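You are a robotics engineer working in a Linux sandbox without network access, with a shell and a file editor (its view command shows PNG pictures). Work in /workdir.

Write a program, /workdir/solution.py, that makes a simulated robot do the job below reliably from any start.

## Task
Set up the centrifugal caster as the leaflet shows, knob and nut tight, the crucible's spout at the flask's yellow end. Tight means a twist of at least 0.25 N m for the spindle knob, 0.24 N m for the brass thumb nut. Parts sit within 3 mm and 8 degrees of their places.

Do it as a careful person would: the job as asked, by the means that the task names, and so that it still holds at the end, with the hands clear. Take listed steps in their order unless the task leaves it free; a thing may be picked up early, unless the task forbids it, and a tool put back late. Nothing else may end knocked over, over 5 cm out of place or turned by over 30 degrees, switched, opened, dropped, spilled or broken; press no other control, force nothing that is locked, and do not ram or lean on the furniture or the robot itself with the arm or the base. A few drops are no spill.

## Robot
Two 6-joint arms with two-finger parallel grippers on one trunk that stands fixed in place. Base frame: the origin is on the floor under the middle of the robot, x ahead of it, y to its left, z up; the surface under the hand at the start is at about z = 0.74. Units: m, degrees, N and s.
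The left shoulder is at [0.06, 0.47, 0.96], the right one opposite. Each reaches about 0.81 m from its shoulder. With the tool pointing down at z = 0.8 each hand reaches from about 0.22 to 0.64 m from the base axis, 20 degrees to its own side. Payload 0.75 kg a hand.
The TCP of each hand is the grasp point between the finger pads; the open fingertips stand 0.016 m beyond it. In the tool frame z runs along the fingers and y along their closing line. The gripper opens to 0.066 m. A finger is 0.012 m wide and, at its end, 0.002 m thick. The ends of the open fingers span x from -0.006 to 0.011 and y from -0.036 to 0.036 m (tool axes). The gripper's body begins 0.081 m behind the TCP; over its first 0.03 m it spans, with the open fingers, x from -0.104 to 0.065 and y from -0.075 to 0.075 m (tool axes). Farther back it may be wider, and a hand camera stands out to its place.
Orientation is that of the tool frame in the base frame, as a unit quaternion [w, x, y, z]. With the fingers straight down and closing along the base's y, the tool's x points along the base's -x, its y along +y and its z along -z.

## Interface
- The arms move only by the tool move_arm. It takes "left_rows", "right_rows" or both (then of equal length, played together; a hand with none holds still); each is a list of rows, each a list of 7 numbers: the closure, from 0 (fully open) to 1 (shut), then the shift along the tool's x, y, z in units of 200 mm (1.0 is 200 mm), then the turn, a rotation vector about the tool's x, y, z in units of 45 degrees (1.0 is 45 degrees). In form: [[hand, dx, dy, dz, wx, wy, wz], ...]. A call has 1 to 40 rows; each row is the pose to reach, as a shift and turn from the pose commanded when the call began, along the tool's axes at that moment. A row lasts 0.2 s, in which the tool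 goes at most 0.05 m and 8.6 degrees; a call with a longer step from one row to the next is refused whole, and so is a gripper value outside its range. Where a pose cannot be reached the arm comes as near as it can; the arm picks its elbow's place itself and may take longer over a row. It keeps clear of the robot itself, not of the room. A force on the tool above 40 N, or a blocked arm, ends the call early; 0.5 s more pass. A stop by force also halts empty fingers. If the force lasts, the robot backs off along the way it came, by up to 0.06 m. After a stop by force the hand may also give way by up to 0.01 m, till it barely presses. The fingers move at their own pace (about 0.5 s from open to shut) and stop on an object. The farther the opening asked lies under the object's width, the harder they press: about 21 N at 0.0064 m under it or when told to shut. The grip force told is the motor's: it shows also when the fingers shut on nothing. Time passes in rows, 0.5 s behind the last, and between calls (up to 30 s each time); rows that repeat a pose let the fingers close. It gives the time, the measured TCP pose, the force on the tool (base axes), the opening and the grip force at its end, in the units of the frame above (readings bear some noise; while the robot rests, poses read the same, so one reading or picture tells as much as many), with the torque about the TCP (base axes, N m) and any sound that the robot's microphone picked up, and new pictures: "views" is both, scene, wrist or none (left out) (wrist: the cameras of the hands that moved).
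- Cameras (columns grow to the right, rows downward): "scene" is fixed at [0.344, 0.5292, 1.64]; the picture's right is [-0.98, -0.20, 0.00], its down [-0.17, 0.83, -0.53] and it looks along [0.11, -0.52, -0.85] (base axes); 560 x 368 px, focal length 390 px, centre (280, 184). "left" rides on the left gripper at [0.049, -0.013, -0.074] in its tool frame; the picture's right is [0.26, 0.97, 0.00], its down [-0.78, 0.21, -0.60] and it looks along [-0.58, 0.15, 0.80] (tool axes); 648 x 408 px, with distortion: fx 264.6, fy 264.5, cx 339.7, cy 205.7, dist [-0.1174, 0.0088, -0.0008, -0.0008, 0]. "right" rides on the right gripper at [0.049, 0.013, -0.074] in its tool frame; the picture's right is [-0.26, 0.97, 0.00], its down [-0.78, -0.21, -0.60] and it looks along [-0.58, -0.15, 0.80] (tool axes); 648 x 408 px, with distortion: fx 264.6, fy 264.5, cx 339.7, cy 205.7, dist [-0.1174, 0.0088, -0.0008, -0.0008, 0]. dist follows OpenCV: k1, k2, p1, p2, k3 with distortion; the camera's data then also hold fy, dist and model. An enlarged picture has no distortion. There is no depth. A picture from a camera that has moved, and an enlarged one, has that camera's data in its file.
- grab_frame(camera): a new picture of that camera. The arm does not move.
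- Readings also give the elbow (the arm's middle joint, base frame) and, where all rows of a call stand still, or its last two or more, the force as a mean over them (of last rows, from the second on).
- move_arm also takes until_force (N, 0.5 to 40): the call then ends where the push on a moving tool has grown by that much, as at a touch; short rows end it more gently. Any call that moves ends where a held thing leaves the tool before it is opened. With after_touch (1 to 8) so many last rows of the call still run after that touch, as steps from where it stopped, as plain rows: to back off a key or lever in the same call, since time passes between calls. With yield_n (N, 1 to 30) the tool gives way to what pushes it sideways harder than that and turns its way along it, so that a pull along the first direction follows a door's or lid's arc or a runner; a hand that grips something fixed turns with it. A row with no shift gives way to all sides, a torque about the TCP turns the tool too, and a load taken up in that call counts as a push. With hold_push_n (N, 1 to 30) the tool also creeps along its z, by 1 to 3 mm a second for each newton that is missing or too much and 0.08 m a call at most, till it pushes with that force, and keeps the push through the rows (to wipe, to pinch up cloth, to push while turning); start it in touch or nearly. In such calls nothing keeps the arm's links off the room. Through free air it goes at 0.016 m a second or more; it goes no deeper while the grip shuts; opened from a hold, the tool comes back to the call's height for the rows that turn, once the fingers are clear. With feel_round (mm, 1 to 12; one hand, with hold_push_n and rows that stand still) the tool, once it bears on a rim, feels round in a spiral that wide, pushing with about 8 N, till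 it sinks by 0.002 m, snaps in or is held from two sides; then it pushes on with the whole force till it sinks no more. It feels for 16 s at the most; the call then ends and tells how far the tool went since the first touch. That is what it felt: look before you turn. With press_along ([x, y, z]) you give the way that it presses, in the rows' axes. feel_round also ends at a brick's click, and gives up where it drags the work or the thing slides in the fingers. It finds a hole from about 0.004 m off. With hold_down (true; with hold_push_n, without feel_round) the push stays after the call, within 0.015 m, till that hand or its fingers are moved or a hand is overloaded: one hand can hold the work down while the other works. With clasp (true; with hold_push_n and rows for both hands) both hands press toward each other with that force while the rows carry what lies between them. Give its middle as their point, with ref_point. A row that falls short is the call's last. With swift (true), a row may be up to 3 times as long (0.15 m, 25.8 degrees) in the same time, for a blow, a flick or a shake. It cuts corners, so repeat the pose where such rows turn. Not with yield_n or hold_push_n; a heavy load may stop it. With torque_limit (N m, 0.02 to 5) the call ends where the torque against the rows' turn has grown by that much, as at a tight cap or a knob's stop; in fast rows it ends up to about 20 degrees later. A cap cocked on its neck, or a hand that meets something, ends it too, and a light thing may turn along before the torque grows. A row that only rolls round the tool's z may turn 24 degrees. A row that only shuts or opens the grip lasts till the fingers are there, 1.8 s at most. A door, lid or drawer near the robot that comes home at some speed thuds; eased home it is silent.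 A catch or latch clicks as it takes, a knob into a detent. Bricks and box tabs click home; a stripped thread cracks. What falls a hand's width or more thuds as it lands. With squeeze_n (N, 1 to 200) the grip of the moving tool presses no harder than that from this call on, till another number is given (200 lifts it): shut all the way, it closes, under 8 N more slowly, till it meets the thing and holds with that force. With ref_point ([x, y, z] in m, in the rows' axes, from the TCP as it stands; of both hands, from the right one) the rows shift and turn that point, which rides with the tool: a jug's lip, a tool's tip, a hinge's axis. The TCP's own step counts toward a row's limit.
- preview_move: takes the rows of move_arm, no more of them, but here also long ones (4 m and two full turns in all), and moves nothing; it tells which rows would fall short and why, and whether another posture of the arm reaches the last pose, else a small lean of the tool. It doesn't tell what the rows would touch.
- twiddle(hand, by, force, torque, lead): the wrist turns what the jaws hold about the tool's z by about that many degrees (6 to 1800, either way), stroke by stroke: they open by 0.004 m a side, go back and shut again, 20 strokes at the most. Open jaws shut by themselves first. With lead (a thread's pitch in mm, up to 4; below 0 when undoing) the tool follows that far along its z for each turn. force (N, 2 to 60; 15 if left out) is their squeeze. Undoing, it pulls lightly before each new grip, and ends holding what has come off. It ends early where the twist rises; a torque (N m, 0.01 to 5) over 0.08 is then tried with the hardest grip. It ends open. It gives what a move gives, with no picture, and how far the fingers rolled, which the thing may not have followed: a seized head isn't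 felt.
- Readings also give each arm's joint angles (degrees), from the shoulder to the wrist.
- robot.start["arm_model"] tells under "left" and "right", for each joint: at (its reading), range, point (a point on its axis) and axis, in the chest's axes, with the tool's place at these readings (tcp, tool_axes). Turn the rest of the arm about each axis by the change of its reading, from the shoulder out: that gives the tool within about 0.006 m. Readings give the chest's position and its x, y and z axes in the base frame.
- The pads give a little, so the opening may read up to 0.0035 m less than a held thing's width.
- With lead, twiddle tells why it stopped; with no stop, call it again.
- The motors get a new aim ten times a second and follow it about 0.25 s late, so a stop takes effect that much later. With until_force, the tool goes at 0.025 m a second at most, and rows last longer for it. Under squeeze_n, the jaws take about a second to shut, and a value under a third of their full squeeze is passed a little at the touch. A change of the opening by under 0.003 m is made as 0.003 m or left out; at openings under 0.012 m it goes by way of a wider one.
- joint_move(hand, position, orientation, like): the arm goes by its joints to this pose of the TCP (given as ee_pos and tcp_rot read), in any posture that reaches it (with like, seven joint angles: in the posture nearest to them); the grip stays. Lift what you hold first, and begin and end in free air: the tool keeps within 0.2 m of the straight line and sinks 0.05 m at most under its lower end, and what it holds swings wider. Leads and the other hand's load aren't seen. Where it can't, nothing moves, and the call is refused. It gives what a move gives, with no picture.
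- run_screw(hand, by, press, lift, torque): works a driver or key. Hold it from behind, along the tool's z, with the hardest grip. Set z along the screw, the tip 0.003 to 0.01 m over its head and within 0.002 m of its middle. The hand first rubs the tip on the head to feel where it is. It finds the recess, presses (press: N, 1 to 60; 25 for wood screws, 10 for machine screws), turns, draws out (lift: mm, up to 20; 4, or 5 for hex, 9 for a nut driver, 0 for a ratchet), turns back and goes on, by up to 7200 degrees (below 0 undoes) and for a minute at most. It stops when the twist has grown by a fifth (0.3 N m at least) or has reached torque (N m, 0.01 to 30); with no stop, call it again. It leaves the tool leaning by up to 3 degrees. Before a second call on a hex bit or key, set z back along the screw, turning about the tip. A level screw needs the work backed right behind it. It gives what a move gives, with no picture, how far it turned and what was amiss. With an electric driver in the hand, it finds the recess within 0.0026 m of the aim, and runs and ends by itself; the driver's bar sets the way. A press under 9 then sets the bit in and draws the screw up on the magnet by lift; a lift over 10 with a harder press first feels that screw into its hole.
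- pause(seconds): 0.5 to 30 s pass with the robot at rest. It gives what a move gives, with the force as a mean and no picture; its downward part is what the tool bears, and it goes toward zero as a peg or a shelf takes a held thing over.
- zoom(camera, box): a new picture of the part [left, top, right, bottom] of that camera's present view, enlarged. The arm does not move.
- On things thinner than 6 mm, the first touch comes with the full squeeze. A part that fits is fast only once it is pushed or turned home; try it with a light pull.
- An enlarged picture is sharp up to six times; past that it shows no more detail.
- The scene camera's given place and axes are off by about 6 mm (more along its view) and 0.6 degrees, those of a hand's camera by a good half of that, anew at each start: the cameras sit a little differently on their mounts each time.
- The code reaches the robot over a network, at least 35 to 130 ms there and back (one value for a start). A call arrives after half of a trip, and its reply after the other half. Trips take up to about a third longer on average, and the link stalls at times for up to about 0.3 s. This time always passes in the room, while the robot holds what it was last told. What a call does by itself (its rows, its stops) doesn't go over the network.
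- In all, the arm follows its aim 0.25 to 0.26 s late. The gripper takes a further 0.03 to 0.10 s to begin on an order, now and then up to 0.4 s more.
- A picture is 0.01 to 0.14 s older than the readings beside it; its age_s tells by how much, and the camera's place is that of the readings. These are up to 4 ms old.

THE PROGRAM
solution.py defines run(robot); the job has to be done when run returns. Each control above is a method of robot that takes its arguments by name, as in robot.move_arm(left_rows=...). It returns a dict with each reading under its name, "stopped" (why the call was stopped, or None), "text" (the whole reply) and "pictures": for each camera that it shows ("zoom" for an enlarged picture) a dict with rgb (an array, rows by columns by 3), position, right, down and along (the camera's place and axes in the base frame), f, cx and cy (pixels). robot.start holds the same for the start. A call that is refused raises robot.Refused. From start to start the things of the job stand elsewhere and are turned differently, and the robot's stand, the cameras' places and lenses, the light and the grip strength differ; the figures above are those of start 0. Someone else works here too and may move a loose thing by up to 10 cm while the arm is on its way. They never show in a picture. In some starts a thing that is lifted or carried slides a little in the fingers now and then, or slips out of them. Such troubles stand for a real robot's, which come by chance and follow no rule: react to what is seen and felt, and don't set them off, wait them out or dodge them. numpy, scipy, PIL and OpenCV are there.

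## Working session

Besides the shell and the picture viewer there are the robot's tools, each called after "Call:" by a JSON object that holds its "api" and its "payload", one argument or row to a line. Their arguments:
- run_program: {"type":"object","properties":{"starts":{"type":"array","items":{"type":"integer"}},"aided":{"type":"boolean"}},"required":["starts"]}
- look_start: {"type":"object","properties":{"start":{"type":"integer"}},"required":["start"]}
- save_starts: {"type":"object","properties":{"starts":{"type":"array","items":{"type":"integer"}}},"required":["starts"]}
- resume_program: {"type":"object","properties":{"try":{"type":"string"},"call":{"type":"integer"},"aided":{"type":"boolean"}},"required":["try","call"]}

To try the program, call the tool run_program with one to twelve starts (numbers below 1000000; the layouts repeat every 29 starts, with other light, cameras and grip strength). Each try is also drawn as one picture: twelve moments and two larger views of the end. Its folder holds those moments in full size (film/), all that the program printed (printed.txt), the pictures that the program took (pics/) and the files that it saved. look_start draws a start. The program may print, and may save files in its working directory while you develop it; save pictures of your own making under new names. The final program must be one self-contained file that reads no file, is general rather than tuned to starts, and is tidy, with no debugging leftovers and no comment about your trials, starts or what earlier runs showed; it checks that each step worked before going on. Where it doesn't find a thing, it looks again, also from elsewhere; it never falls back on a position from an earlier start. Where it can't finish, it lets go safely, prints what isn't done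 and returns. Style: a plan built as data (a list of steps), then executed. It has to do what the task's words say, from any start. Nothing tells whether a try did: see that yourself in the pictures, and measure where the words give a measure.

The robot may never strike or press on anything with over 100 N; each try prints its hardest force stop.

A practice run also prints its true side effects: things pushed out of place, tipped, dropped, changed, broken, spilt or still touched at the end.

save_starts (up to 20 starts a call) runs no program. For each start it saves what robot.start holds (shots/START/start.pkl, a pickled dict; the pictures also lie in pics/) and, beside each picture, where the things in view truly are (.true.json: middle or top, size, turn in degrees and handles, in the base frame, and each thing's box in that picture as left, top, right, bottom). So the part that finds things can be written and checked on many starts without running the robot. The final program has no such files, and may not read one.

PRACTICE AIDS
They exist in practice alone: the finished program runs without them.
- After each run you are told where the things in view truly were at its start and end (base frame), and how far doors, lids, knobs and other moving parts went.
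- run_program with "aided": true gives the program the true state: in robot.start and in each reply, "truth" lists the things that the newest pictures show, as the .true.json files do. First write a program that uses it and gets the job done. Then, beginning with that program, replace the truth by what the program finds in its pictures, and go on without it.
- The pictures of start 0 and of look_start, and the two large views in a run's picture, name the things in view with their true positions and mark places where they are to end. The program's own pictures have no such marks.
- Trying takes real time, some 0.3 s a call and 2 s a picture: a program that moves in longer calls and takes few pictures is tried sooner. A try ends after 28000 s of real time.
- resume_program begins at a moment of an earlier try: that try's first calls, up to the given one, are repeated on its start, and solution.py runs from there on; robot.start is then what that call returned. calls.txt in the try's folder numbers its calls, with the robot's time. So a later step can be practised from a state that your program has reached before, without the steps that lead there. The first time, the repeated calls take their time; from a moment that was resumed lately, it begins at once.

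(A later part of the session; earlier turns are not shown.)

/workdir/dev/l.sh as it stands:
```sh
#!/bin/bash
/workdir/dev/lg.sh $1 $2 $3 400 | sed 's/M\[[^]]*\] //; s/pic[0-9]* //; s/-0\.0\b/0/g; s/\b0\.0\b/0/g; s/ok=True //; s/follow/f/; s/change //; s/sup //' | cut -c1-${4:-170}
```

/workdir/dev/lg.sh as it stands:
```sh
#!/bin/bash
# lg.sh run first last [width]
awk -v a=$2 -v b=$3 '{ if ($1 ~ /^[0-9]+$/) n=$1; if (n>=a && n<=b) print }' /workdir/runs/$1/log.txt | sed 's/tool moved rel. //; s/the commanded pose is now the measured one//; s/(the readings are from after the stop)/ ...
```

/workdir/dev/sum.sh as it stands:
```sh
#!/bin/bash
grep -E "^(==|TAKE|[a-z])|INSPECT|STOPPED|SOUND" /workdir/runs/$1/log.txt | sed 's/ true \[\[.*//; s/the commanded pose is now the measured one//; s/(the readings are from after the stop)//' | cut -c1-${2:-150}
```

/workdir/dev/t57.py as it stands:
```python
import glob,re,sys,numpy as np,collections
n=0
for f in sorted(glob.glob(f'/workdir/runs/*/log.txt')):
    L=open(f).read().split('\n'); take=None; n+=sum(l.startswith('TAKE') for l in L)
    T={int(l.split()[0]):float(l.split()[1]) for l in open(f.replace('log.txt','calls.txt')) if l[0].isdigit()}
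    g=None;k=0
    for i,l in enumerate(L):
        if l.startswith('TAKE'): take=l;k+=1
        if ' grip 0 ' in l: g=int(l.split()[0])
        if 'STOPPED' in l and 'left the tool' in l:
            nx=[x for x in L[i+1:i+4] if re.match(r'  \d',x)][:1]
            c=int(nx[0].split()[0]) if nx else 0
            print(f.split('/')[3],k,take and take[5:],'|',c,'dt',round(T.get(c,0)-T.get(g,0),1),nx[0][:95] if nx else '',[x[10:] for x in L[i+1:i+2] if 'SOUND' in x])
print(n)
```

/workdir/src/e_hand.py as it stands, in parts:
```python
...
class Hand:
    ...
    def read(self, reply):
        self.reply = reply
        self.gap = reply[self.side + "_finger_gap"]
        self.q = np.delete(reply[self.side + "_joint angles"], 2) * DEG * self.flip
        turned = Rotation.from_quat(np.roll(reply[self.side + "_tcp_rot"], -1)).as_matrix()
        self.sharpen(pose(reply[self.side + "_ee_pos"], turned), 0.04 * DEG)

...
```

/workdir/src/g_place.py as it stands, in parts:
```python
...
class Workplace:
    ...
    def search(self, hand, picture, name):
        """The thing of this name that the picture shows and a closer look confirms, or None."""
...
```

```bash
cd /workdir && ls runs/035_start97 runs/035_start97/film | head -40; cat dev/shows.py; python3 dev/shows.py 035_start97:122 035_start97:124 035_start97:126 035_start97:130 035_start97:139 035_start97:140; grep -n "true" runs/035_start97/log.txt | sed -n 1,3p | cut -c1-300; grep -n "^  139\|^  140" runs/035_start97/log.txt | cut -c1-400
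```

```text
runs/035_start97:
calls.txt
film
film.png
log.pkl
log.txt
pics
printed.txt
solution.py
state_132.pkl
state_15.pkl
state_156.pkl
state_245.pkl
state_332.pkl
state_419.pkl
state_506.pkl
state_56.pkl
state_593.pkl
state_680.pkl
state_75.pkl
state_767.pkl

runs/035_start97/film:
00_0s.png
01_50s.png
02_98s.png
03_149s.png
04_242s.png
05_389s.png
06_609s.png
07_806s.png
08_1003s.png
09_1175s.png
10_1449s.png
11_1703s.png
import sys,os,cv2,numpy as np
# shows.py run:call ...
from lib import *
ims=[];Ls={}
for a in sys.argv[1:]:
    run,c=a.split(':'); run=glob.glob(f'/workdir/runs/{run}')[0].split('/')[-1]
    if run not in Ls: Ls[run]=runlog(run)
    L=Ls[run]; c=int(c)
    while 'file' not in L[c][2]: c-=1
    r=L[c][2]; d=load(r['file'])
    if 'fits' in r and not os.environ.get('RAW'):
        T,mount,bs,gap=r['fits'][-1]; pic=Picture(d,mount)
        im=draw(pic,T,[Body(*b) for b in bs]+[Body('jaws',np.eye(4),True,jaws_shape(round(gap/MM,1)))],s=1,gain=1.25)
    else: im=np.clip(d['rgb'][...,::-1]*1.25,0,255).astype(np.uint8)
    im=cv2.resize(im,(648,408)) if im.shape[:2]!=(408,648) else im.copy()
    cv2.putText(im,f'{run[9:]}:{c}',(5,20),0,0.7,(0,0,255),2); ims.append(im)
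k=1 if len(ims)==1 else 2 if len(ims)<5 else 3
while len(ims)%k: ims.append(ims[0]*0)
im=np.vstack([np.hstack(ims[i:i+k]) for i in range(0,len(ims),k)])
if k==3: im=cv2.resize(im,None,fx=.75,fy=.75,interpolation=cv2.INTER_AREA)
cv2.imwrite('/workdir/dev/a.png',im)
39:  68 l pic42 held small weight sup 0.90/162 change (-0.7 -0.0 -0.1)(-0.2 -0.2 0.1) at (638.6 202.7 758.7) tilt 0.4 true [[0.643, 0.213, 0.765] y-53.0 t0 z[0.759, 0.771]]
42:  71 l pic43 held small weight sup 0.91/162 change (0.0 0.0 -0.0)(0.0 0.0 -0.0) at (618.7 250.5 757.3) tilt 0.2 true [[0.622, 0.26, 0.762] y-66.0 t0 z[0.756, 0.769]]
74:  100 r pic52 held arm sup 0.89/434 change (-0.1 0.0 -0.0)(-0.3 -0.2 0.0) at (429.7 -106.1 761.1) tilt 0.4 true [[0.425, -0.099, 0.794] y173.0 t0 z[0.761, 0.828]]
121:  139 l pic65 arm ok=False sup 0.39/323 tool moved rel. (0.0 0.0 0.0)(-0.0 -0.0 0.0)
122:  140 l pic66 arm ok=False sup 0.43/344 tool moved rel. (0.0 0.0 0.0)(-0.0 -0.0 -0.0)
```

View /workdir/dev/a.png

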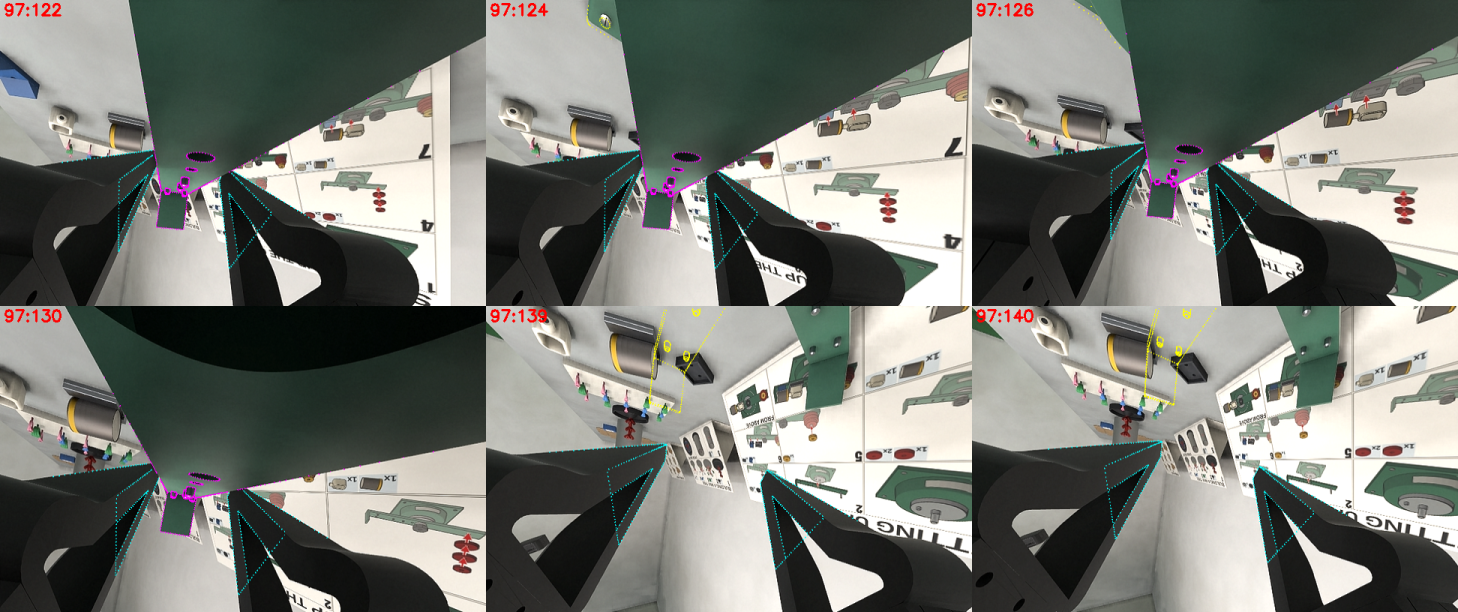

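```bash
cd /workdir && dev/sum.sh 035_start90 | head -14; dev/l.sh 035_start90 112 124 220; python3 - <<'E'
import cv2,glob,numpy as np
a=cv2.imread('/workdir/runs/035_start90/film.png'); print(a.shape)
b=cv2.imread('/workdir/runs/035_start97/film.png')
h=a.shape[0]
cv2.imwrite('/workdir/dev/a.png',np.vstack([a[int(h*0.58):],b[int(h*0.58):]]))
E
```

```text
== DONE locate base: call 15 t=23.2
== DONE find parts: call 48 t=79.5
TAKE large weight l cost 1.1 w52 lean 32 cant 0 slant 0 at (647.4 122.6 740.0) to (420.0 -0.0 740.0)
TAKE carriage r cost 0.7 w50 lean 12 cant 0 slant 0 at (556.0 -208.6 740.0) to (560.0 -300.0 740.0)
== DONE make room for arm: call 84 t=143.7
TAKE arm r cost 6.6 w40 lean 44 cant -4 slant 0 at (330.6 -1.1 740.0) to (545.0 -8.4 802.0)
   STOPPED move_arm stopped in row 8 (right hand): the held thing left the tool; 
fit the arm: the right arm stopped: stopped in row 8 (right hand): the held thing left the tool; 
== RECOVER: call 121 t=214.9
fit the arm: no arm is to be seen
== RECOVER: call 212 t=401.9
fit the arm: no arm is to be seen
== RECOVER: call 307 t=609.8
fit the arm: no arm is to be seen
  112 r held arm 0.94/369 (-0.7 0 -0.4)(0 -1.9 0) at (547.1 -7.2 836.7) tilt 3.7 true [[0.551, -0.013, 0.87] y-107.0 t4 z[0.826, 0.913]]
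  112 r base 0.89/170 (-0.1 -0.1 -0.1)(0 0.1 0)
  113 r f 8 to (537.1 -33.0 838.3) miss (1.4 1.0 7.3)(0.1 -0.4 0.1) F(-12.9 -9.4 -7.0) gap 39.8/33.5
  114 r held arm 0.88/235 (-7.4 0.1 -10.2)(-0.3 -29.3 0.1) at (546.5 -6.4 836.0) tilt 29.5 true [[0.547, -0.023, 0.858] y-106.0 t29 z[0.748, 0.968]]
  114 r base 0.89/251 (-0.6 -1.5 1.8)(-0.1 -0.2 0.1)
  115 r f 8 to (537.9 -30.1 833.0) miss (0.6 1.3 9.9)(4.4 -4.5 -0.2) F(9.8 9.6 4.8) gap 40.0/33.3
  116 r held arm 0.89/343 (0.5 0.2 -4.6)(-2.5 -6.5 0.6) at (545.2 -7.4 832.3) tilt 25.6 true [[0.547, -0.021, 0.854] y-96.0 t26 z[0.755, 0.953]]
  116 r base 0.88/206 (0.2 0 -0.4)(0 0 0)
  117 r f 8 to (540.8 -27.4 831.2) miss (0.1 -0.2 10.8)(6.8 -7.2 -0.4) F(6.1 5.0 6.6) gap 40.3/33.2
  118 r held arm 0.95/355 (-0.1 0.1 -2.7)(-1.6 -5.0 -0.2) at (545.9 -7.5 832.3) tilt 27.6 true [[0.548, -0.022, 0.854] y-86.0 t28 z[0.757, 0.952]]
  118 r base 0.68/160 (-0.2 0.1 -0.5)(0 0.1 0)
  119 r f 5 to (540.8 -26.0 831.0) miss (-0.9 -0.8 11.0)(8.7 -8.8 -0.2) F(-7.8 -7.8 3.2) gap 40.3/33.1
  120 r held arm 0.92/386 (0 0 -0.2)(0.4 -0.6 0) at (546.1 -7.4 831.9) tilt 28.1 true [[0.546, -0.021, 0.855] y-86.0 t28 z[0.762, 0.948]]
  120 r base 0.70/173 (0.1 -0.5 -0.6)(0.1 0.2 -0.1)
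   STOPPED move_arm stopped in row 8 (right hand): the held thing left the tool; 
fit the arm: the right arm stopped: stopped in row 8 (right hand): the held thing left the tool; 
== RECOVER: call 121 t=214.9
  122 l grip 66 F(-2.0 0.1 -1.5) gap 66.0/0
  123 r grip 12 F(2.4 0.6 3.5) gap 11.7/0
  124 r f 6 to (483.9 -85.7 826.6) miss (2.1 1.2 12.1)(0.7 -0.9 -0.2) F(11.6 13.2 -1.2) gap 12.1/0
(1000, 1280, 3)
```

View /workdir/dev/a.png

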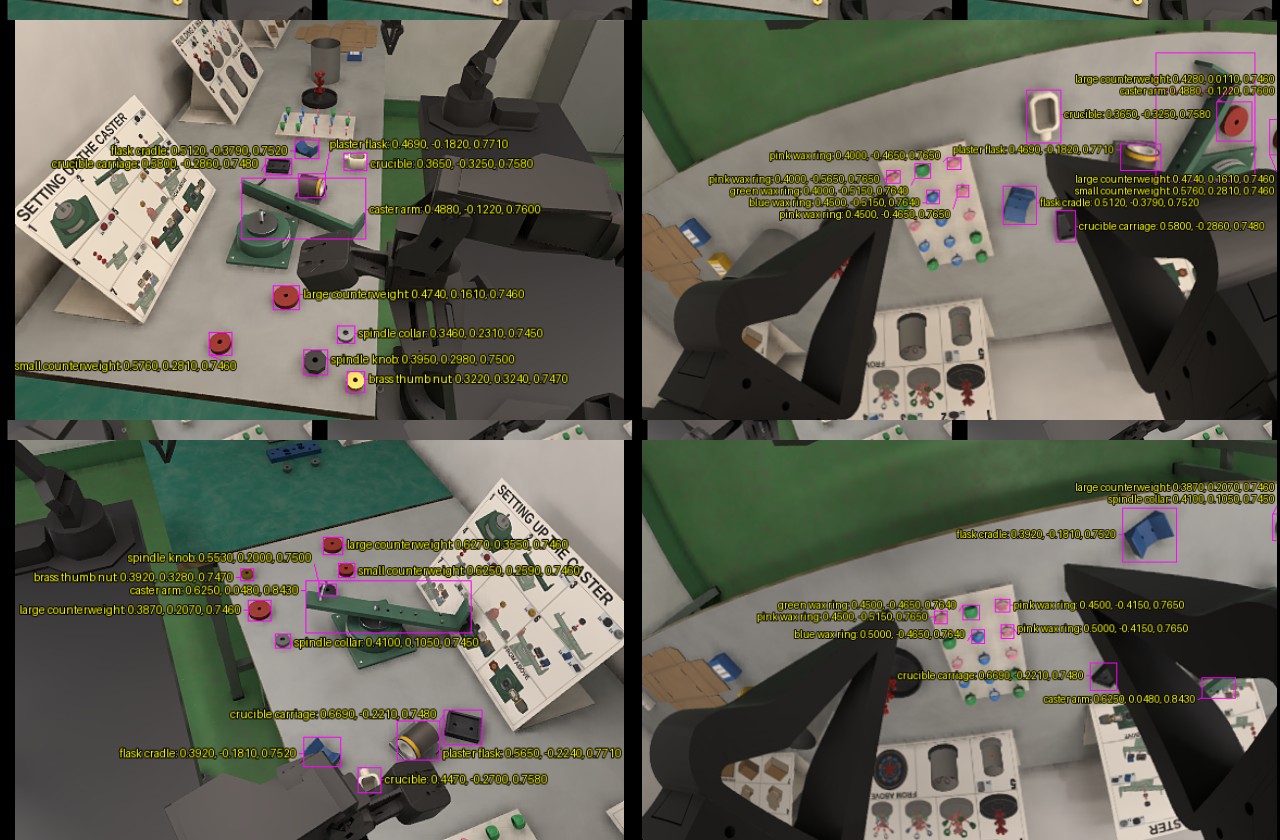

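```bash
cd /workdir && dev/sum.sh 035_start88; cat runs/035_start88/printed.txt | tail -20; python3 dev/t57.py 2>&1 | tail -40
```

```text
== DONE locate base: call 20 t=34.7
== DONE find parts: call 56 t=85.1
TAKE carriage r cost 1.0 w50 lean 4 cant 0 slant 0 at (442.2 -287.2 740.0) to (400.0 -325.0 740.0)
make room for the arm: the carriage is not where it was
== RECOVER: call 58 t=96.8
TAKE large weight l cost 0.7 w52 lean 28 cant 0 slant 0 at (559.7 17.9 740.0) to (540.0 100.0 740.0)
make room for the arm: the large weight is not where it was
== RECOVER: call 64 t=114.5
TAKE collar l cost 0.1 w32 lean 16 cant 0 slant 0 at (475.6 19.5 740.0) to (380.0 -50.0 740.0)
make room for the arm: the collar is not where it was
== RECOVER: call 71 t=128.1
TAKE cradle r cost 1.4 w40 lean 24 cant 0 slant 0 at (632.7 -143.5 740.0) to (380.0 -50.0 740.0)
make room for the arm: something lies where the cradle was to be laid
== RECOVER: call 97 t=170.7
TAKE carriage r cost 1.7 w50 lean 8 cant 0 slant 0 at (456.8 -264.6 740.0) to (540.0 -425.0 740.0)
TAKE large weight l cost 0.9 w52 lean 28 cant 0 slant 0 at (560.5 24.1 740.0) to (520.0 125.0 740.0)
make room for the arm: the large weight is not where it was
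== RECOVER: call 128 t=234.4
TAKE large weight l cost 0.9 w52 lean 28 cant 0 slant 0 at (560.4 24.7 740.0) to (520.0 125.0 740.0)
make room for the arm: the large weight is not where it was
== RECOVER: call 135 t=247.8
TAKE large weight l cost 0.9 w52 lean 28 cant 0 slant 0 at (560.7 24.3 740.0) to (520.0 125.0 740.0)
== DONE make room for arm: call 156 t=277.5
TAKE arm r cost 1.5 w40 lean 8 cant 0 slant 0 at (324.6 -240.8 740.0) to (509.7 -104.9 802.0)
fit the arm: the arm is not where it was
== RECOVER: call 160 t=289.5
TAKE arm r cost 1.4 w40 lean 8 cant 0 slant 0 at (341.3 -212.2 740.0) to (509.7 -104.9 802.0)
  INSPECT arm miss (-0.3 0.2 0.3)(-0.2 -0.1 0.3) sup 0.87
== DONE fit arm: call 195 t=348.1
TAKE collar r cost 1.4 w32 lean 32 cant 0 slant 0 at (446.3 103.5 740.0) to (509.7 -104.9 814.0)
  INSPECT collar miss (0.7 -0.3 0.6)(-0.1 0.0 0.0) sup 0.95
== DONE fit collar: call 223 t=390.9
TAKE knob r cost 1.4 w41 lean 32 cant 0 slant 0 at (363.2 157.5 740.0) to (509.7 -104.9 833.0)
  INSPECT knob miss (-0.1 0.1 0.8)(-0.1 -0.1 0.4) sup 0.98
== DONE fit knob: call 248 t=427.5
== DONE tighten knob: call 378 t=670.1
TAKE large weight l cost 0.6 w52 lean 24 cant 0 slant 0 at (518.9 126.7 740.0) to (518.3 15.2 814.5)
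  INSPECT large weight miss (-0.2 -0.9 0.3)(0.1 0.3 -0.1) sup 0.82
== DONE fit large weight: call 406 t=716.6
TAKE large weight l cost 0.4 w52 lean 24 cant 0 slant 0 at (599.4 164.2 740.0) to (518.6 15.5 826.5)
fit the large weight: the large weight is not where it was
== RECOVER: call 409 t=722.3
TAKE large weight l cost 0.3 w52 lean 24 cant 0 slant 0 at (615.0 173.9 740.0) to (518.6 15.5 826.5)
  INSPECT large weight miss (0.4 -0.9 0.1)(0.0 0.2 0.0) sup 0.72
== DONE fit large weight: call 441 t=767.8
TAKE small weight l cost 0.6 w40 lean 24 cant 0 slant 0 at (372.4 34.5 740.0) to (518.8 15.5 838.5)
  INSPECT small weight miss (0.7 -0.6 0.4)(-0.0 0.4 0.0) sup 0.73
== DONE fit small weight: call 470 t=810.1
TAKE nut l cost 0.8 w30 lean 24 cant 0 slant 0 at (272.9 72.2 740.0) to (518.7 15.5 857.8)
[58] make room for arm: the carriage is not where it was
[64] make room for arm: the large weight is not where it was
[71] make room for arm: the collar is not where it was
[97] make room for arm: something lies where the cradle was to be laid
[128] make room for arm: the large weight is not where it was
[135] make room for arm: the large weight is not where it was
[160] fit arm: the arm is not where it was
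[409] fit large weight: the large weight is not where it was
[473] fit nut: the nut is not where it was
RuntimeError: too many troubles
014_start4 0 None | 68 dt 1.8   68 r follow 4 to (250.0 -32.6 792.7) miss (3.6 6.8 7.8)(1.3 -0.9 0.0) F(-1.0 -2.5 0.1) M[0.19 []
016_start12 0 None | 46 dt 4.4   46 l follow 13 to (516.5 40.8 898.5) miss (-131.2 12.1 -62.8)(-1.2 0.1 -1.6) F(3.4 -2.0 0.6)  []
021_start2 2 arm r cost 3.8 w40 lean 24 cant -4 slant 0 at (279.6 -15.2 740.0) to (499.9 1.9 802.0) | 132 dt 59.7   132 r follow 6 to (494.4 -33.0 893.0) miss (-26.1 -25.8 -62.8)(-7.6 8.6 -0.0) F(-0.7 -3.8 7.5 []
026_start61 8 large weight l cost 0.2 w52 lean 20 cant -0 slant 0 at (420.7 22.7 740.0) to (551.4 110.7 826.1) | 441 dt 3.8   441 l follow 5 to (420.3 23.5 859.8) miss (0.9 -2.9 5.0)(-0.9 -0.4 0.1) F(-0.9 1.1 -0.1) M[0. []
026_start68 4 arm l cost 14.1 w40 lean 43 cant 8 slant 0 at (461.7 76.1 740.0) to (598.6 43.1 802.0) | 141 dt 21.0   141 l grip 50 F(-11.6 6.3 0.4) M[-0.17, -0.13, 0.12] gap 50.3/0.0 []
028_start48 3 arm r cost 14.2 w40 lean 43 cant -8 slant 0 at (412.1 42.6 740.0) to (611.6 12.3 802.0) | 109 dt 28.3   109 l grip 62 F(-1.6 -1.0 -1.9) M[-0.04, -0.12, 0.0] gap 62.3/0.0 []
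029_start68 6 arm l cost 13.4 w40 lean 43 cant 8 slant 0 at (461.0 136.5 739.9) to (597.0 46.8 802.0) | 178 dt 56.6   178 l grip 50 F(-4.2 2.5 1.1) M[-0.08, 0.08, -0.05] gap 50.0/0.2 []
029_start68 11 small weight l cost 1.8 w40 lean 24 cant -0 slant 0 at (601.2 248.4 740.0) to (599.8 166.6 838.4) | 504 dt 1.5   504 l follow 3 to (600.2 249.1 781.2) miss (0.1 -1.0 1.8)(-0.3 -0.1 -0.2) F(2.2 -1.2 -1.6) M[ []
031_start46 5 arm l cost 5.2 w40 lean 40 cant 4 slant 0 at (321.0 173.3 740.1) to (571.5 75.2 802.0) | 130 dt 4.1   130 l follow 4 to (320.5 193.5 843.0) miss (1.4 -0.2 6.1)(-0.1 -0.4 0.0) F(-2.4 2.0 -0.3) M[- ['eard: thud, thud, thud']
031_start60 4 collar l cost 1.0 w32 lean 28 cant 0 slant 0 at (310.9 185.1 740.0) to (497.3 0.9 814.0) | 135 dt 6.3   135 l follow 20 to (493.7 4.8 887.9) miss (-67.8 95.2 -47.8)(0.2 -0.1 47.8) F(-0.2 -0.4 0.1)  []
032_start46 1 large weight l cost 0.2 w52 lean 12 cant 0 slant 0 at (514.9 205.3 740.0) to (460.0 200.0 740.0) | 72 dt 3.4   72 l follow 1 to (515.3 203.0 777.6) miss (0.3 -0.1 -0.1)(-0.0 -0.1 -0.0) F(-0.9 1.0 -0.8) M[ []
032_start46 4 cradle r cost 1.3 w40 lean 16 cant 0 slant 0 at (579.7 -75.7 740.0) to (500.0 -125.0 740.0) | 123 dt 1.9   123 r follow 3 to (569.2 -87.1 781.1) miss (-0.3 -0.7 -5.0)(-0.3 0.2 0.0) F(0.9 1.2 -2.3) M[0 []
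033_start64 10 small weight l cost 0.0 w40 lean 8 cant 0 slant 0 at (324.6 97.6 740.0) to (451.1 155.0 838.3) | 436 dt 3.8   436 l follow 4 to (325.9 96.5 836.8) miss (-1.1 1.9 0.3)(0.0 -0.0 -0.1) F(-0.8 1.8 0.0) M[-0. []
033_start72 4 arm r cost 3.1 w40 lean 28 cant -0 slant 0 at (321.5 81.5 739.9) to (509.5 -37.5 802.0) | 177 dt 46.1   177 r grip 50 F(-2.3 -2.6 -1.0) M[-0.05, -0.02, -0.04] gap 49.7/0.1 []
034_start69 12 nut l cost 0.5 w30 lean 20 cant 0 slant 0 at (468.0 239.1 740.0) to (564.0 110.6 856.7) | 539 dt 1.6   539 l follow 3 to (468.7 236.1 781.9) miss (0.8 -0.3 0.6)(-0.1 -0.2 -0.2) F(-1.8 0.4 -0.6) M[ []
034_start76 9 nut l cost 0.2 w30 lean -0 cant 0 slant 0 at (262.0 224.1 740.0) to (457.2 125.7 857.9) | 377 dt 2.2   377 l follow 3 to (264.2 216.9 780.1) miss (0.0 -0.1 -0.9)(0.1 -0.1 -0.0) F(1.5 -2.7 -0.1) M[ []
034_start77 3 arm r cost 13.6 w40 lean 47 cant -8 slant 0 at (411.8 42.3 740.0) to (611.7 12.5 802.0) | 146 dt 106.3   146 r grip 50 F(6.0 4.3 -0.1) M[-0.06, 0.06, 0.18] gap 50.2/0.0 []
034_start79 2 small weight l cost 0.4 w40 lean 16 cant 0 slant 0 at (504.3 38.9 740.0) to (460.0 100.0 740.0) | 85 dt 1.8   85 l follow 3 to (504.3 41.6 779.4) miss (0.3 -0.9 2.0)(-0.3 -0.1 -0.1) F(-3.1 3.3 0.3) M[-0. []
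035_start85 12 carriage r cost 3.8 w4 lean 36 cant -0 slant 0 at (520.3 -274.4 740.0) to (538.0 -18.0 813.9) | 649 dt 27.5   649 r follow 22 to (490.7 -271.2 827.3) miss (45.0 169.4 81.4)(59.8 -1.2 -1.5) F(-12.4 -7.8 - []
035_start90 3 arm r cost 6.6 w40 lean 44 cant -4 slant 0 at (330.6 -1.1 740.0) to (545.0 -8.4 802.0) | 122 dt 57.0   122 l grip 66 F(-2.0 0.1 -1.5) M[-0.09, -0.1, -0.04] gap 66.0/0.0 []
035_start97 4 arm l cost 12.4 w40 lean 47 cant 8 slant 0 at (441.5 52.9 740.0) to (597.2 46.2 802.0) | 132 dt 32.5   132 l grip 50 F(3.0 -1.1 -0.2) M[0.01, 0.1, -0.11] gap 49.6/0.0 []
1069
```

```bash
cd /workdir && dev/l.sh 035_start90 85 113 200; grep -n "^121\|^ *121" runs/035_start90/calls.txt | cut -c1-300; cat runs/035_start90/printed.txt | head -30
```

```text
  85 r grip 54 F(6.0 2.1 -0.1) gap 54.3/0
  86 r f 28 to (329.3 -29.5 819.7) miss (-1.5 0.1 2.0)(0.1 0.2 -0.1) F(1.7 1.5 -0.7) gap 54.3/0
  87 r arm 0.97/472 (1.6 1.3 0.7)(0.4 0.3 -1.1)
  88 r f 4 to (327.8 -29.6 783.7) miss (-0.1 0.7 -1.3)(0.1 -0.2 0) F(0.3 1.2 -0.3) gap 54.3/0
  89 r arm 0.76/380 (-0.3 1.0 -0.5)(-0.2 -0.7 -0.2)
  90 r f 2 to (328.6 -30.7 763.7) miss (0.4 2.2 0.2)(0.2 -0.2 -0.1) F(0.7 1.1 -1.3) gap 54.3/0
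  91 r arm 0.97/409 (0.1 -1.0 0.5)(0.1 0.3 0)
  92 r f 2 to (328.3 -29.6 759.7) miss (0 0.5 1.0)(0.1 0 0) F(0.2 0.2 -1.5) gap 54.3/0
  93 r grip 0 F(-0.4 0.9 -1.1) gap 40.0/33.1
  94 r f 3 to (328.1 -29.1 782.7) miss (-0.3 1.7 0.5)(0.4 -0.2 0.2) F(-2.0 -1.7 -5.3) gap 40.0/32.8
  95 r held arm 0.95/455 (0 -0.2 0.3)(0.6 -0.1 -0.7) at (328.6 0.7 762.4) tilt 1.2 true [[0.339, -0.009, 0.795] y-89.0 t1 z[0.761, 0.83]]
  96 r f 1 to (327.7 -27.5 783.2) miss (1.0 1.0 1.0)(0.3 -0.2 0) F(-0.7 -1.3 -4.9) gap 40.0/33.1
  97 r f 10 to (476.5 -77.5 890.9) miss (2.2 -2.1 -1.4)(-0.1 -0.1 -0.1) F(-4.9 -2.5 -7.7) gap 40.0/32.7
  98 r held arm 0.90/453 (0 0 0)(0 0 -0.1) at (488.3 -53.0 869.1) tilt 0.4 true [[0.495, -0.057, 0.902] y-107.0 t0 z[0.869, 0.936]]
  98 r base 0.98/52 (0.6 -0.1 0.3)(0 -0.1 -0.1)
  99 r f 6 to (513.1 -51.3 878.0) miss (1.2 0 -0.6)(-0.2 -0.1 0) F(-1.8 -1.0 -5.9) gap 40.0/33.1
  100 r held arm 0.95/398 (0 0 0)(0 0 0) at (523.7 -24.9 856.5) tilt 0.3 true [[0.53, -0.028, 0.89] y-106.0 t0 z[0.856, 0.923]]
  100 r base 0.94/103 (0.7 -0.5 0.6)(0 -0.1 0)
  101 r f 8 to (535.9 -34.9 868.0) miss (0.3 0.9 1.3)(0.2 -0.4 0) F(-2.6 -1.2 -6.6) gap 40.0/33.1
  102 r held arm 0.95/389 (0 0 0)(0 0 0) at (545.4 -7.5 848.6) tilt 0.5 true [[0.55, -0.01, 0.881] y-106.0 t1 z[0.847, 0.914]]
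  102 r base 0.98/139 (0.4 0.7 -1.2)(0.1 0.2 0)
  103 r rub 3.5 (0.7 1.6 6.9)->(1.8 0.6 -2.3) tilt 2.4 F(-2.9 -2.3 -5.4) gap 39.8/33.0
  104 r held arm 0.93/359 (-1.8 -0.3 -0.6)(1.5 -5.1 -1.4) at (547.1 -7.1 839.9) tilt 7.8 true [[0.549, -0.013, 0.871] y-106.0 t8 z[0.817, 0.925]]
  104 r base 0.98/147 (0.1 0.2 0)(0 0.1 0)
  105 r f 4 to (536.6 -34.2 867.7) miss (0.5 0.2 2.1)(0.2 -0.3 -0.3) F(9.9 6.7 -5.0) gap 39.8/33.1
  106 r held arm 0.94/381 (0 0 0)(0 0 0) at (545.8 -7.9 848.4) tilt 0.4 true [[0.551, -0.011, 0.882] y-106.0 t1 z[0.848, 0.916]]
  106 r base 0.98/156 (0.2 0.2 -0.4)(0 0 0.1)
  107 r rub 4.5 (1.0 0.7 7.6)->(1.9 0.8 -2.4) tilt 2.3 F(-5.0 -3.1 -4.9) gap 39.8/32.9
  108 r held arm 0.93/356 (-1.9 -0.2 -1.0)(0.5 -4.8 -0.1) at (547.1 -6.8 840.1) tilt 7.0 true [[0.55, -0.013, 0.872] y-106.0 t7 z[0.819, 0.924]]
  108 r base 0.97/158 (-0.1 0.1 -0.3)(0 0.1 0)
  109 r f 4 to (536.9 -33.3 868.1) miss (0.6 1.4 5.6)(0.3 -0.6 -0.1) F(1.1 0.2 -4.5) gap 39.8/33.0
  110 r held arm 0.93/377 (0 0 0)(0 0 0) at (545.8 -6.9 851.9) tilt 0.7 true [[0.551, -0.01, 0.886] y-106.0 t1 z[0.851, 0.92]]
  110 r base 0.95/164 (0.3 0.2 0)(0 0 0)
  111 r rub 3.0 (1.1 1.8 11.4)->(1.9 0.7 -4.8) tilt 2.0 F(5.0 4.0 -4.4) gap 39.8/33.2
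  112 r held arm 0.94/369 (-0.7 0 -0.4)(0 -1.9 0) at (547.1 -7.2 836.7) tilt 3.7 true [[0.551, -0.013, 0.87] y-107.0 t4 z[0.826, 0.913]]
  112 r base 0.89/170 (-0.1 -0.1 -0.1)(0 0.1 0)
  113 r f 8 to (537.1 -33.0 838.3) miss (1.4 1.0 7.3)(0.1 -0.4 0.1) F(-12.9 -9.4 -7.0) gap 39.8/33.5
121:121 214.9 s move_arm
[121] fit arm: the right arm stopped: stopped in row 8 (right hand): the held thing left the tool; the co
[212] fit arm: no arm is to be seen
[307] fit arm: no arm is to be seen
[402] fit arm: no arm is to be seen
[497] fit arm: no arm is to be seen
[591] fit arm: no arm is to be seen
[685] fit arm: no arm is to be seen
[779] fit arm: no arm is to be seen
steps 3/16 calls 781 pics 399 t=1652 real 2758 cpu 362
```

```bash
cd /workdir && cat > dev/t67.py <<'E'
# arm mounting statistics: lean, number of rubs, max tilt change in the fingers, outcome
import re,glob,sys
for d in sorted(glob.glob('/workdir/runs/03[2-9]_*')+glob.glob('/workdir/runs/04*_*')):
    if len(sys.argv)>1 and not any(a in d for a in sys.argv[1:]): continue
    try: L=open(d+'/log.txt').read().split('\n')
    except: continue
    for i,l in enumerate(L):
        if l.startswith('TAKE arm') and l.endswith('802.0)'):
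            j=i+1
            while j<len(L) and not (L[j].startswith('==') or L[j].startswith('TAKE')): j+=1
            S=L[i:j+1]
            rubs=[s for s in S if ' rub ' in s]
            sw=[float(m.group(1)) for s in S for m in [re.search(r'held arm.*change \([^)]*\)\(\S+ (\S+) ',s)] if m]
            tl=[float(m.group(1)) for s in S for m in [re.search(r'held arm.*tilt (\S+)',s)] if m]
            if not sw: continue
            st=int(d.split('start')[1])
            m=re.match(r'TAKE arm (\w) cost (\S+) w40 lean (\S+) cant (\S+).*to \((\S+) (\S+)',l)
            print(d[14:],'L%d'%(st%29),*m.groups(),'rubs',len(rubs),'maxswing %.1f sum %.1f'%(max(map(abs,sw)),sum(sw)),'tilt %.1f'%max(tl),'OK' if 'DONE' in S[-1] else 'TROUBLE '+[s for s in S if s.startswith('fit the')][0][13:60])
E
python3 dev/t67.py | sort -k5 -n
```

```text
034_start80 L22 r 3.8 -0 -4 468.1 -61.4 rubs 3 maxswing 3.3 sum -2.3 tilt 3.5 OK
035_start82 L24 r 0.7 4 0 460.1 -111.9 rubs 3 maxswing 0.9 sum -1.1 tilt 2.1 OK
034_start79 L21 r 1.9 8 0 506.0 -101.8 rubs 2 maxswing 1.0 sum -0.7 tilt 1.3 OK
035_start86 L28 l 1.2 8 0 509.2 164.0 rubs 2 maxswing 4.1 sum 5.0 tilt 4.1 OK
035_start88 L1 r 1.4 8 0 509.7 -104.9 rubs 2 maxswing 1.3 sum -1.5 tilt 2.0 OK
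034_start74 L16 r 1.1 12 0 465.7 -106.6 rubs 2 maxswing 1.7 sum -1.4 tilt 2.5 OK
033_start64 L6 l 3.4 16 0 442.1 35.9 rubs 3 maxswing 5.1 sum 0.8 tilt 10.2 OK
033_start65 L7 l 2.0 20 0 518.6 108.3 rubs 0 maxswing 0.3 sum 0.3 tilt 0.5 TROUBLE dropped
034_start72 L14 r 2.1 20 -4 509.3 -38.2 rubs 4 maxswing 7.0 sum -7.0 tilt 7.2 OK
034_start73 L15 r 2.0 20 0 511.2 -50.1 rubs 3 maxswing 1.0 sum -1.3 tilt 2.2 OK
034_start76 L18 r 2.2 20 0 458.3 5.0 rubs 2 maxswing 21.8 sum 23.6 tilt 21.5 OK
035_start91 L4 r 1.7 20 -0 460.5 3.1 rubs 2 maxswing 1.2 sum -1.3 tilt 1.8 OK
032_start13 L13 l 3.3 24 4 519.1 71.2 rubs 4 maxswing 6.3 sum 15.5 tilt 6.5 OK
032_start42 L13 l 3.3 24 4 518.5 72.0 rubs 2 maxswing 3.9 sum 4.4 tilt 4.0 OK
033_start71 L13 l 3.3 24 4 518.5 70.8 rubs 0 maxswing 0.4 sum 0.4 tilt 0.2 TROUBLE dropped
033_start72 L14 r 2.1 24 0 509.5 -37.5 rubs 6 maxswing 3.2 sum -4.8 tilt 4.3 TROUBLE the arm does not go on
034_start71 L13 l 3.3 24 4 518.5 71.5 rubs 3 maxswing 4.9 sum 5.3 tilt 5.2 OK
035_start89 L2 r 3.8 24 -4 497.6 0.7 rubs 7 maxswing 10.4 sum -17.7 tilt 10.5 TROUBLE the arm does not go on
033_start70 L12 l 3.4 28 0 515.5 65.2 rubs 0 maxswing 0.3 sum -0.3 tilt 0.6 TROUBLE dropped
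033_start71 L13 l 3.0 28 0 518.5 70.8 rubs 5 maxswing 4.1 sum 13.0 tilt 4.7 OK
033_start72 L14 r 3.1 28 -0 509.5 -37.5 rubs 3 maxswing 8.0 sum -13.2 tilt 9.2 TROUBLE the right arm stopped: stopped in row 6 (right 
035_start83 L25 l 3.2 28 4 494.7 44.0 rubs 2 maxswing 4.7 sum 7.5 tilt 5.0 OK
033_start63 L5 l 4.2 32 -4 454.2 1.1 rubs 3 maxswing 4.9 sum 5.7 tilt 3.8 OK
033_start63 L5 l 5.9 32 -8 454.2 1.1 rubs 0 maxswing 0.0 sum 0.0 tilt 0.6 TROUBLE dropped
034_start81 L23 r 3.9 32 -4 547.4 -36.6 rubs 2 maxswing 0.6 sum -0.9 tilt 3.2 OK
034_start78 L20 l 6.1 36 4 575.9 83.6 rubs 3 maxswing 5.3 sum 8.3 tilt 5.0 OK
035_start85 L27 l 5.8 36 0 539.8 50.2 rubs 2 maxswing 5.9 sum 6.6 tilt 5.7 OK
032_start11 L11 r 5.4 40 -4 560.9 -8.1 rubs 2 maxswing 0.9 sum -0.7 tilt 2.2 OK
032_start17 L17 l 5.8 40 4 571.9 74.5 rubs 5 maxswing 5.1 sum 13.8 tilt 4.7 OK
032_start40 L11 r 5.2 40 -4 560.9 -8.3 rubs 3 maxswing 1.5 sum -1.8 tilt 2.2 OK
032_start46 L17 l 5.8 40 4 571.6 75.2 rubs 2 maxswing 1.6 sum 1.8 tilt 3.9 OK
034_start69 L11 r 5.2 40 -4 561.8 -9.2 rubs 3 maxswing 1.4 sum 2.7 tilt 2.9 OK
034_start75 L17 l 5.7 40 4 571.9 75.4 rubs 2 maxswing 0.8 sum -0.4 tilt 3.0 OK
035_start84 L26 l 5.9 40 4 559.4 58.8 rubs 3 maxswing 7.0 sum 12.7 tilt 6.7 OK
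035_start87 L0 l 5.6 40 0 546.6 50.6 rubs 3 maxswing 6.0 sum 8.6 tilt 5.6 OK
033_start67 L9 r 6.5 44 -4 570.0 -10.8 rubs 6 maxswing 15.5 sum -15.2 tilt 18.1 OK
035_start90 L3 r 6.6 44 -4 545.0 -8.4 rubs 3 maxswing 29.3 sum -53.3 tilt 29.5 TROUBLE the right arm stopped: stopped in row 8 (right 
034_start77 L19 r 13.6 47 -8 611.7 12.5 rubs 8 maxswing 5.0 sum 8.9 tilt 10.4 TROUBLE the right arm stopped: stopped in row 17 (right
035_start77 L19 r 14.0 47 -8 611.7 12.4 rubs 7 maxswing 3.4 sum -1.3 tilt 15.4 TROUBLE the arm does not go on
035_start97 L10 l 12.4 47 8 597.2 46.2 rubs 1 maxswing 7.4 sum 7.5 tilt 7.1 TROUBLE the left arm stopped: stopped in row 33 (left h
```

```bash
cd /workdir && cat dev/rec.py | head -120; cat dev/t60.py
```

```text
import pickle, sys, time, traceback, glob, os
np.set_printoptions(precision=4,suppress=True,linewidth=170)
TKIND={'caster arm':'arm','spindle collar':'collar','large counterweight':'large weight','small counterweight':'small weight','crucible carriage':'carriage','crucible':'crucible','flask cradle':'cradle','plaster flask':'flask','spindle knob':'knob','brass thumb nut':'nut'}
class Rec:
    def __init__(s,robot):
        s.robot=robot; s.log=[('start',{},s.strip(robot.start))]; s.start=robot.start; s.Refused=robot.Refused; s.out=sys.stdout; sys.stdout=open('log.txt','w',buffering=1); s.truth={}; s.time=0; s.note(robot.start); s.npic=0; s.call0=0
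    def strip(s,r):
        r=dict(r); r['pictures']={c:{k:v for k,v in p.items() if k!='rgb'} for c,p in r.get('pictures',{}).items()}; return r
    def note(s,r):
        s.time=r.get('time',s.time); s.last=r
    def __getattr__(s,n):
        def f(**k):
            r=getattr(s.robot,n)(**k); s.log.append((n,dict(k),s.strip(r))); s.note(r)
            if r.get('pictures'): s.npic+=1
            if 'out of reach' in r['text']: print('   STOPPED (not really) out of reach')
            if n=='joint_move': print(f'  {s.n} JUMP')
            if r.get('stopped'): print('   STOPPED',n,r['stopped'])
            for l in r['text'].split('\n'):
                if 'sound' in l or 'heard' in l: print('   SOUND',l)
            return r
        return f
    @property
    def n(s): return len(s.log)-1+s.call0
    def tag(s,**k): s.log[-1][2].update(k)
    def save(s): pickle.dump(s.log,open('log.pkl','wb'))
    def tr(s,name): return ' '.join(f"[{t['centre']} y{t['yaw']} t{t['tilt']} z{t['foot_top_z']}]" for t in s.last.get('truth',[]) if TKIND.get(t['name'])==name)
def _ids():
    d={id(v):('g',k) for k,v in globals().items() if isinstance(v,type) and v.__module__==Rec.__module__ or k in ('Grasp','Move','Solid','Task')}
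    d[id(R)]=('g','R')
    for k,v in KINDS.items(): d[id(v)]=('k',k); d[id(v.shape)]=('s',k)
    return d
def keep(P,label):
    d=_ids()
    class Pk(pickle.Pickler):
        def persistent_id(s,o): return d.get(id(o))
    Pk(open(f'state_{R.n}.pkl','wb')).dump(P); print(f'== {label}: call {R.n} t={R.time}')
def restore(run,call):
    class Up(pickle.Unpickler):
        def persistent_load(s,p): return globals()[p[1]] if p[0]=='g' else KINDS[p[1]] if p[0]=='k' else KINDS[p[1]].shape
    R.call0=call
    P=Up(open(f'/workdir/runs/{run}/state_{call}.pkl','rb')).load()
    for h in P.hands: h.__dict__.setdefault('offset_sums',0.1*np.eye(6,7))
    return P
def f1(v,s=1): return '('+' '.join(f'{x*s:.1f}' for x in v)+')'
def dpose(A,B): return f1(B[:3,3]-A[:3,3],1e3)+f1(rotvec(B[:3,:3]@A[:3,:3].T),1/DEG)
def ft(h): return f"F{f1(h.reply[h.side+'_wrist_force'])} M{h.reply[h.side+'_ft_torque']} gap {h.gap*1e3:.1f}/{h.reply[h.side+'_gripper_force']}"
def _wrap(cls,name):
    def deco(g):
        old=getattr(cls,name); setattr(cls,name,lambda *a,**k:g(old,*a,**k))
    return deco
@_wrap(Hand,'follow')
def _(old,h,poses,*a,**k):
    try: return old(h,poses,*a,**k)
    finally: print(f'  {R.n} {h.side[0]} follow {len(poses)} to {f1(poses[-1][:3,3],1e3)} miss {dpose(poses[-1],h.T)} {ft(h)}')
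@_wrap(Hand,'rub')
def _(old,h,T,point,r,p):
    a=apply(h.T,point)-apply(T,point); old(h,T,point,r,p); print(f'  {R.n} {h.side[0]} rub {r*1e3:.1f} {f1(a,1e3)}->{f1(apply(h.T,point)-apply(T,point),1e3)} tilt {tilt_of(h.T@h.held.T)/DEG:.1f} {ft(h)}')
@_wrap(Hand,'grip')
def _(old,h,o,*a,**k):
    n=R.n; old(h,o,*a,**k)
    if R.n>n: print(f'  {R.n} {h.side[0]} grip {o*1e3:.0f} {ft(h)}')
@_wrap(Workplace,'measure')
def _(old,P,h,pic,free,*a,**k):
    b=next(iter(free)); rel=inv(h.T)@b.T; T0=h.T; B0=b.T; ok=old(P,h,pic,free,*a,**k)
    R.log[-1][2].setdefault('fits',[]).append((h.T,h.mount,[(x.name,x.T,x.held) for x in list(free)+[h.held]*bool(h.held)],h.gap))
    print(f'  {R.n} {h.side[0]} pic{R.npic} {b.name} ok={ok} sup {b.support:.2f}/{b.seen} tool moved rel. {dpose(T0,B0@inv(b.T)@h.T)}'); return ok
@_wrap(Workplace,'find_held')
def _(old,P,h,pic):
    b=h.held; T0=b.T
    try: old(P,h,pic)
    finally:
        R.log[-1][2].setdefault('fits',[]).append((h.T,h.mount,[(b.name,b.T,True)],h.gap))
        print(f'  {R.n} {h.side[0]} pic{R.npic} held {b.name} sup {b.support:.2f}/{b.seen} change {dpose(T0,b.T)} at {f1((h.T@b.T)[:3,3],1e3)} tilt {tilt_of(h.T@b.T)/DEG:.1f} true {R.tr(b.name)}')
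def run(robot):
    global R
    R=Rec(robot)
    try: main(R)
    except Exception: traceback.print_exc(file=sys.stdout); print(traceback.format_exc().splitlines()[-1],file=R.out)
    finally: R.save()
import glob,re,sys,collections
S=collections.defaultdict(list)
for pat in sys.argv[1:]:
  for f in sorted(glob.glob(f'/workdir/runs/{pat}_start*/log.txt')):
    cur=None; rubs=[]
    def flush():
        if cur and rubs: S[cur].append((f.split('/')[-2],list(rubs)))
    for l in open(f):
        m=re.match(r'TAKE (.*?) [lr] cost',l)
        if m: flush(); cur=m.group(1); rubs=[]
        m=re.search(r' rub ([\d.]+) \((.*?)\)->\((.*?)\)',l)
        if m: rubs.append((float(m.group(2).split()[2]),float(m.group(3).split()[2])))
    flush()
for k,v in S.items():
    print(k,sorted(collections.Counter(len(r) for _,r in v).items()))
for r,x in S['arm']: print(r,' '.join(f'{a:.0f}>{b:.1f}' for a,b in x))
```

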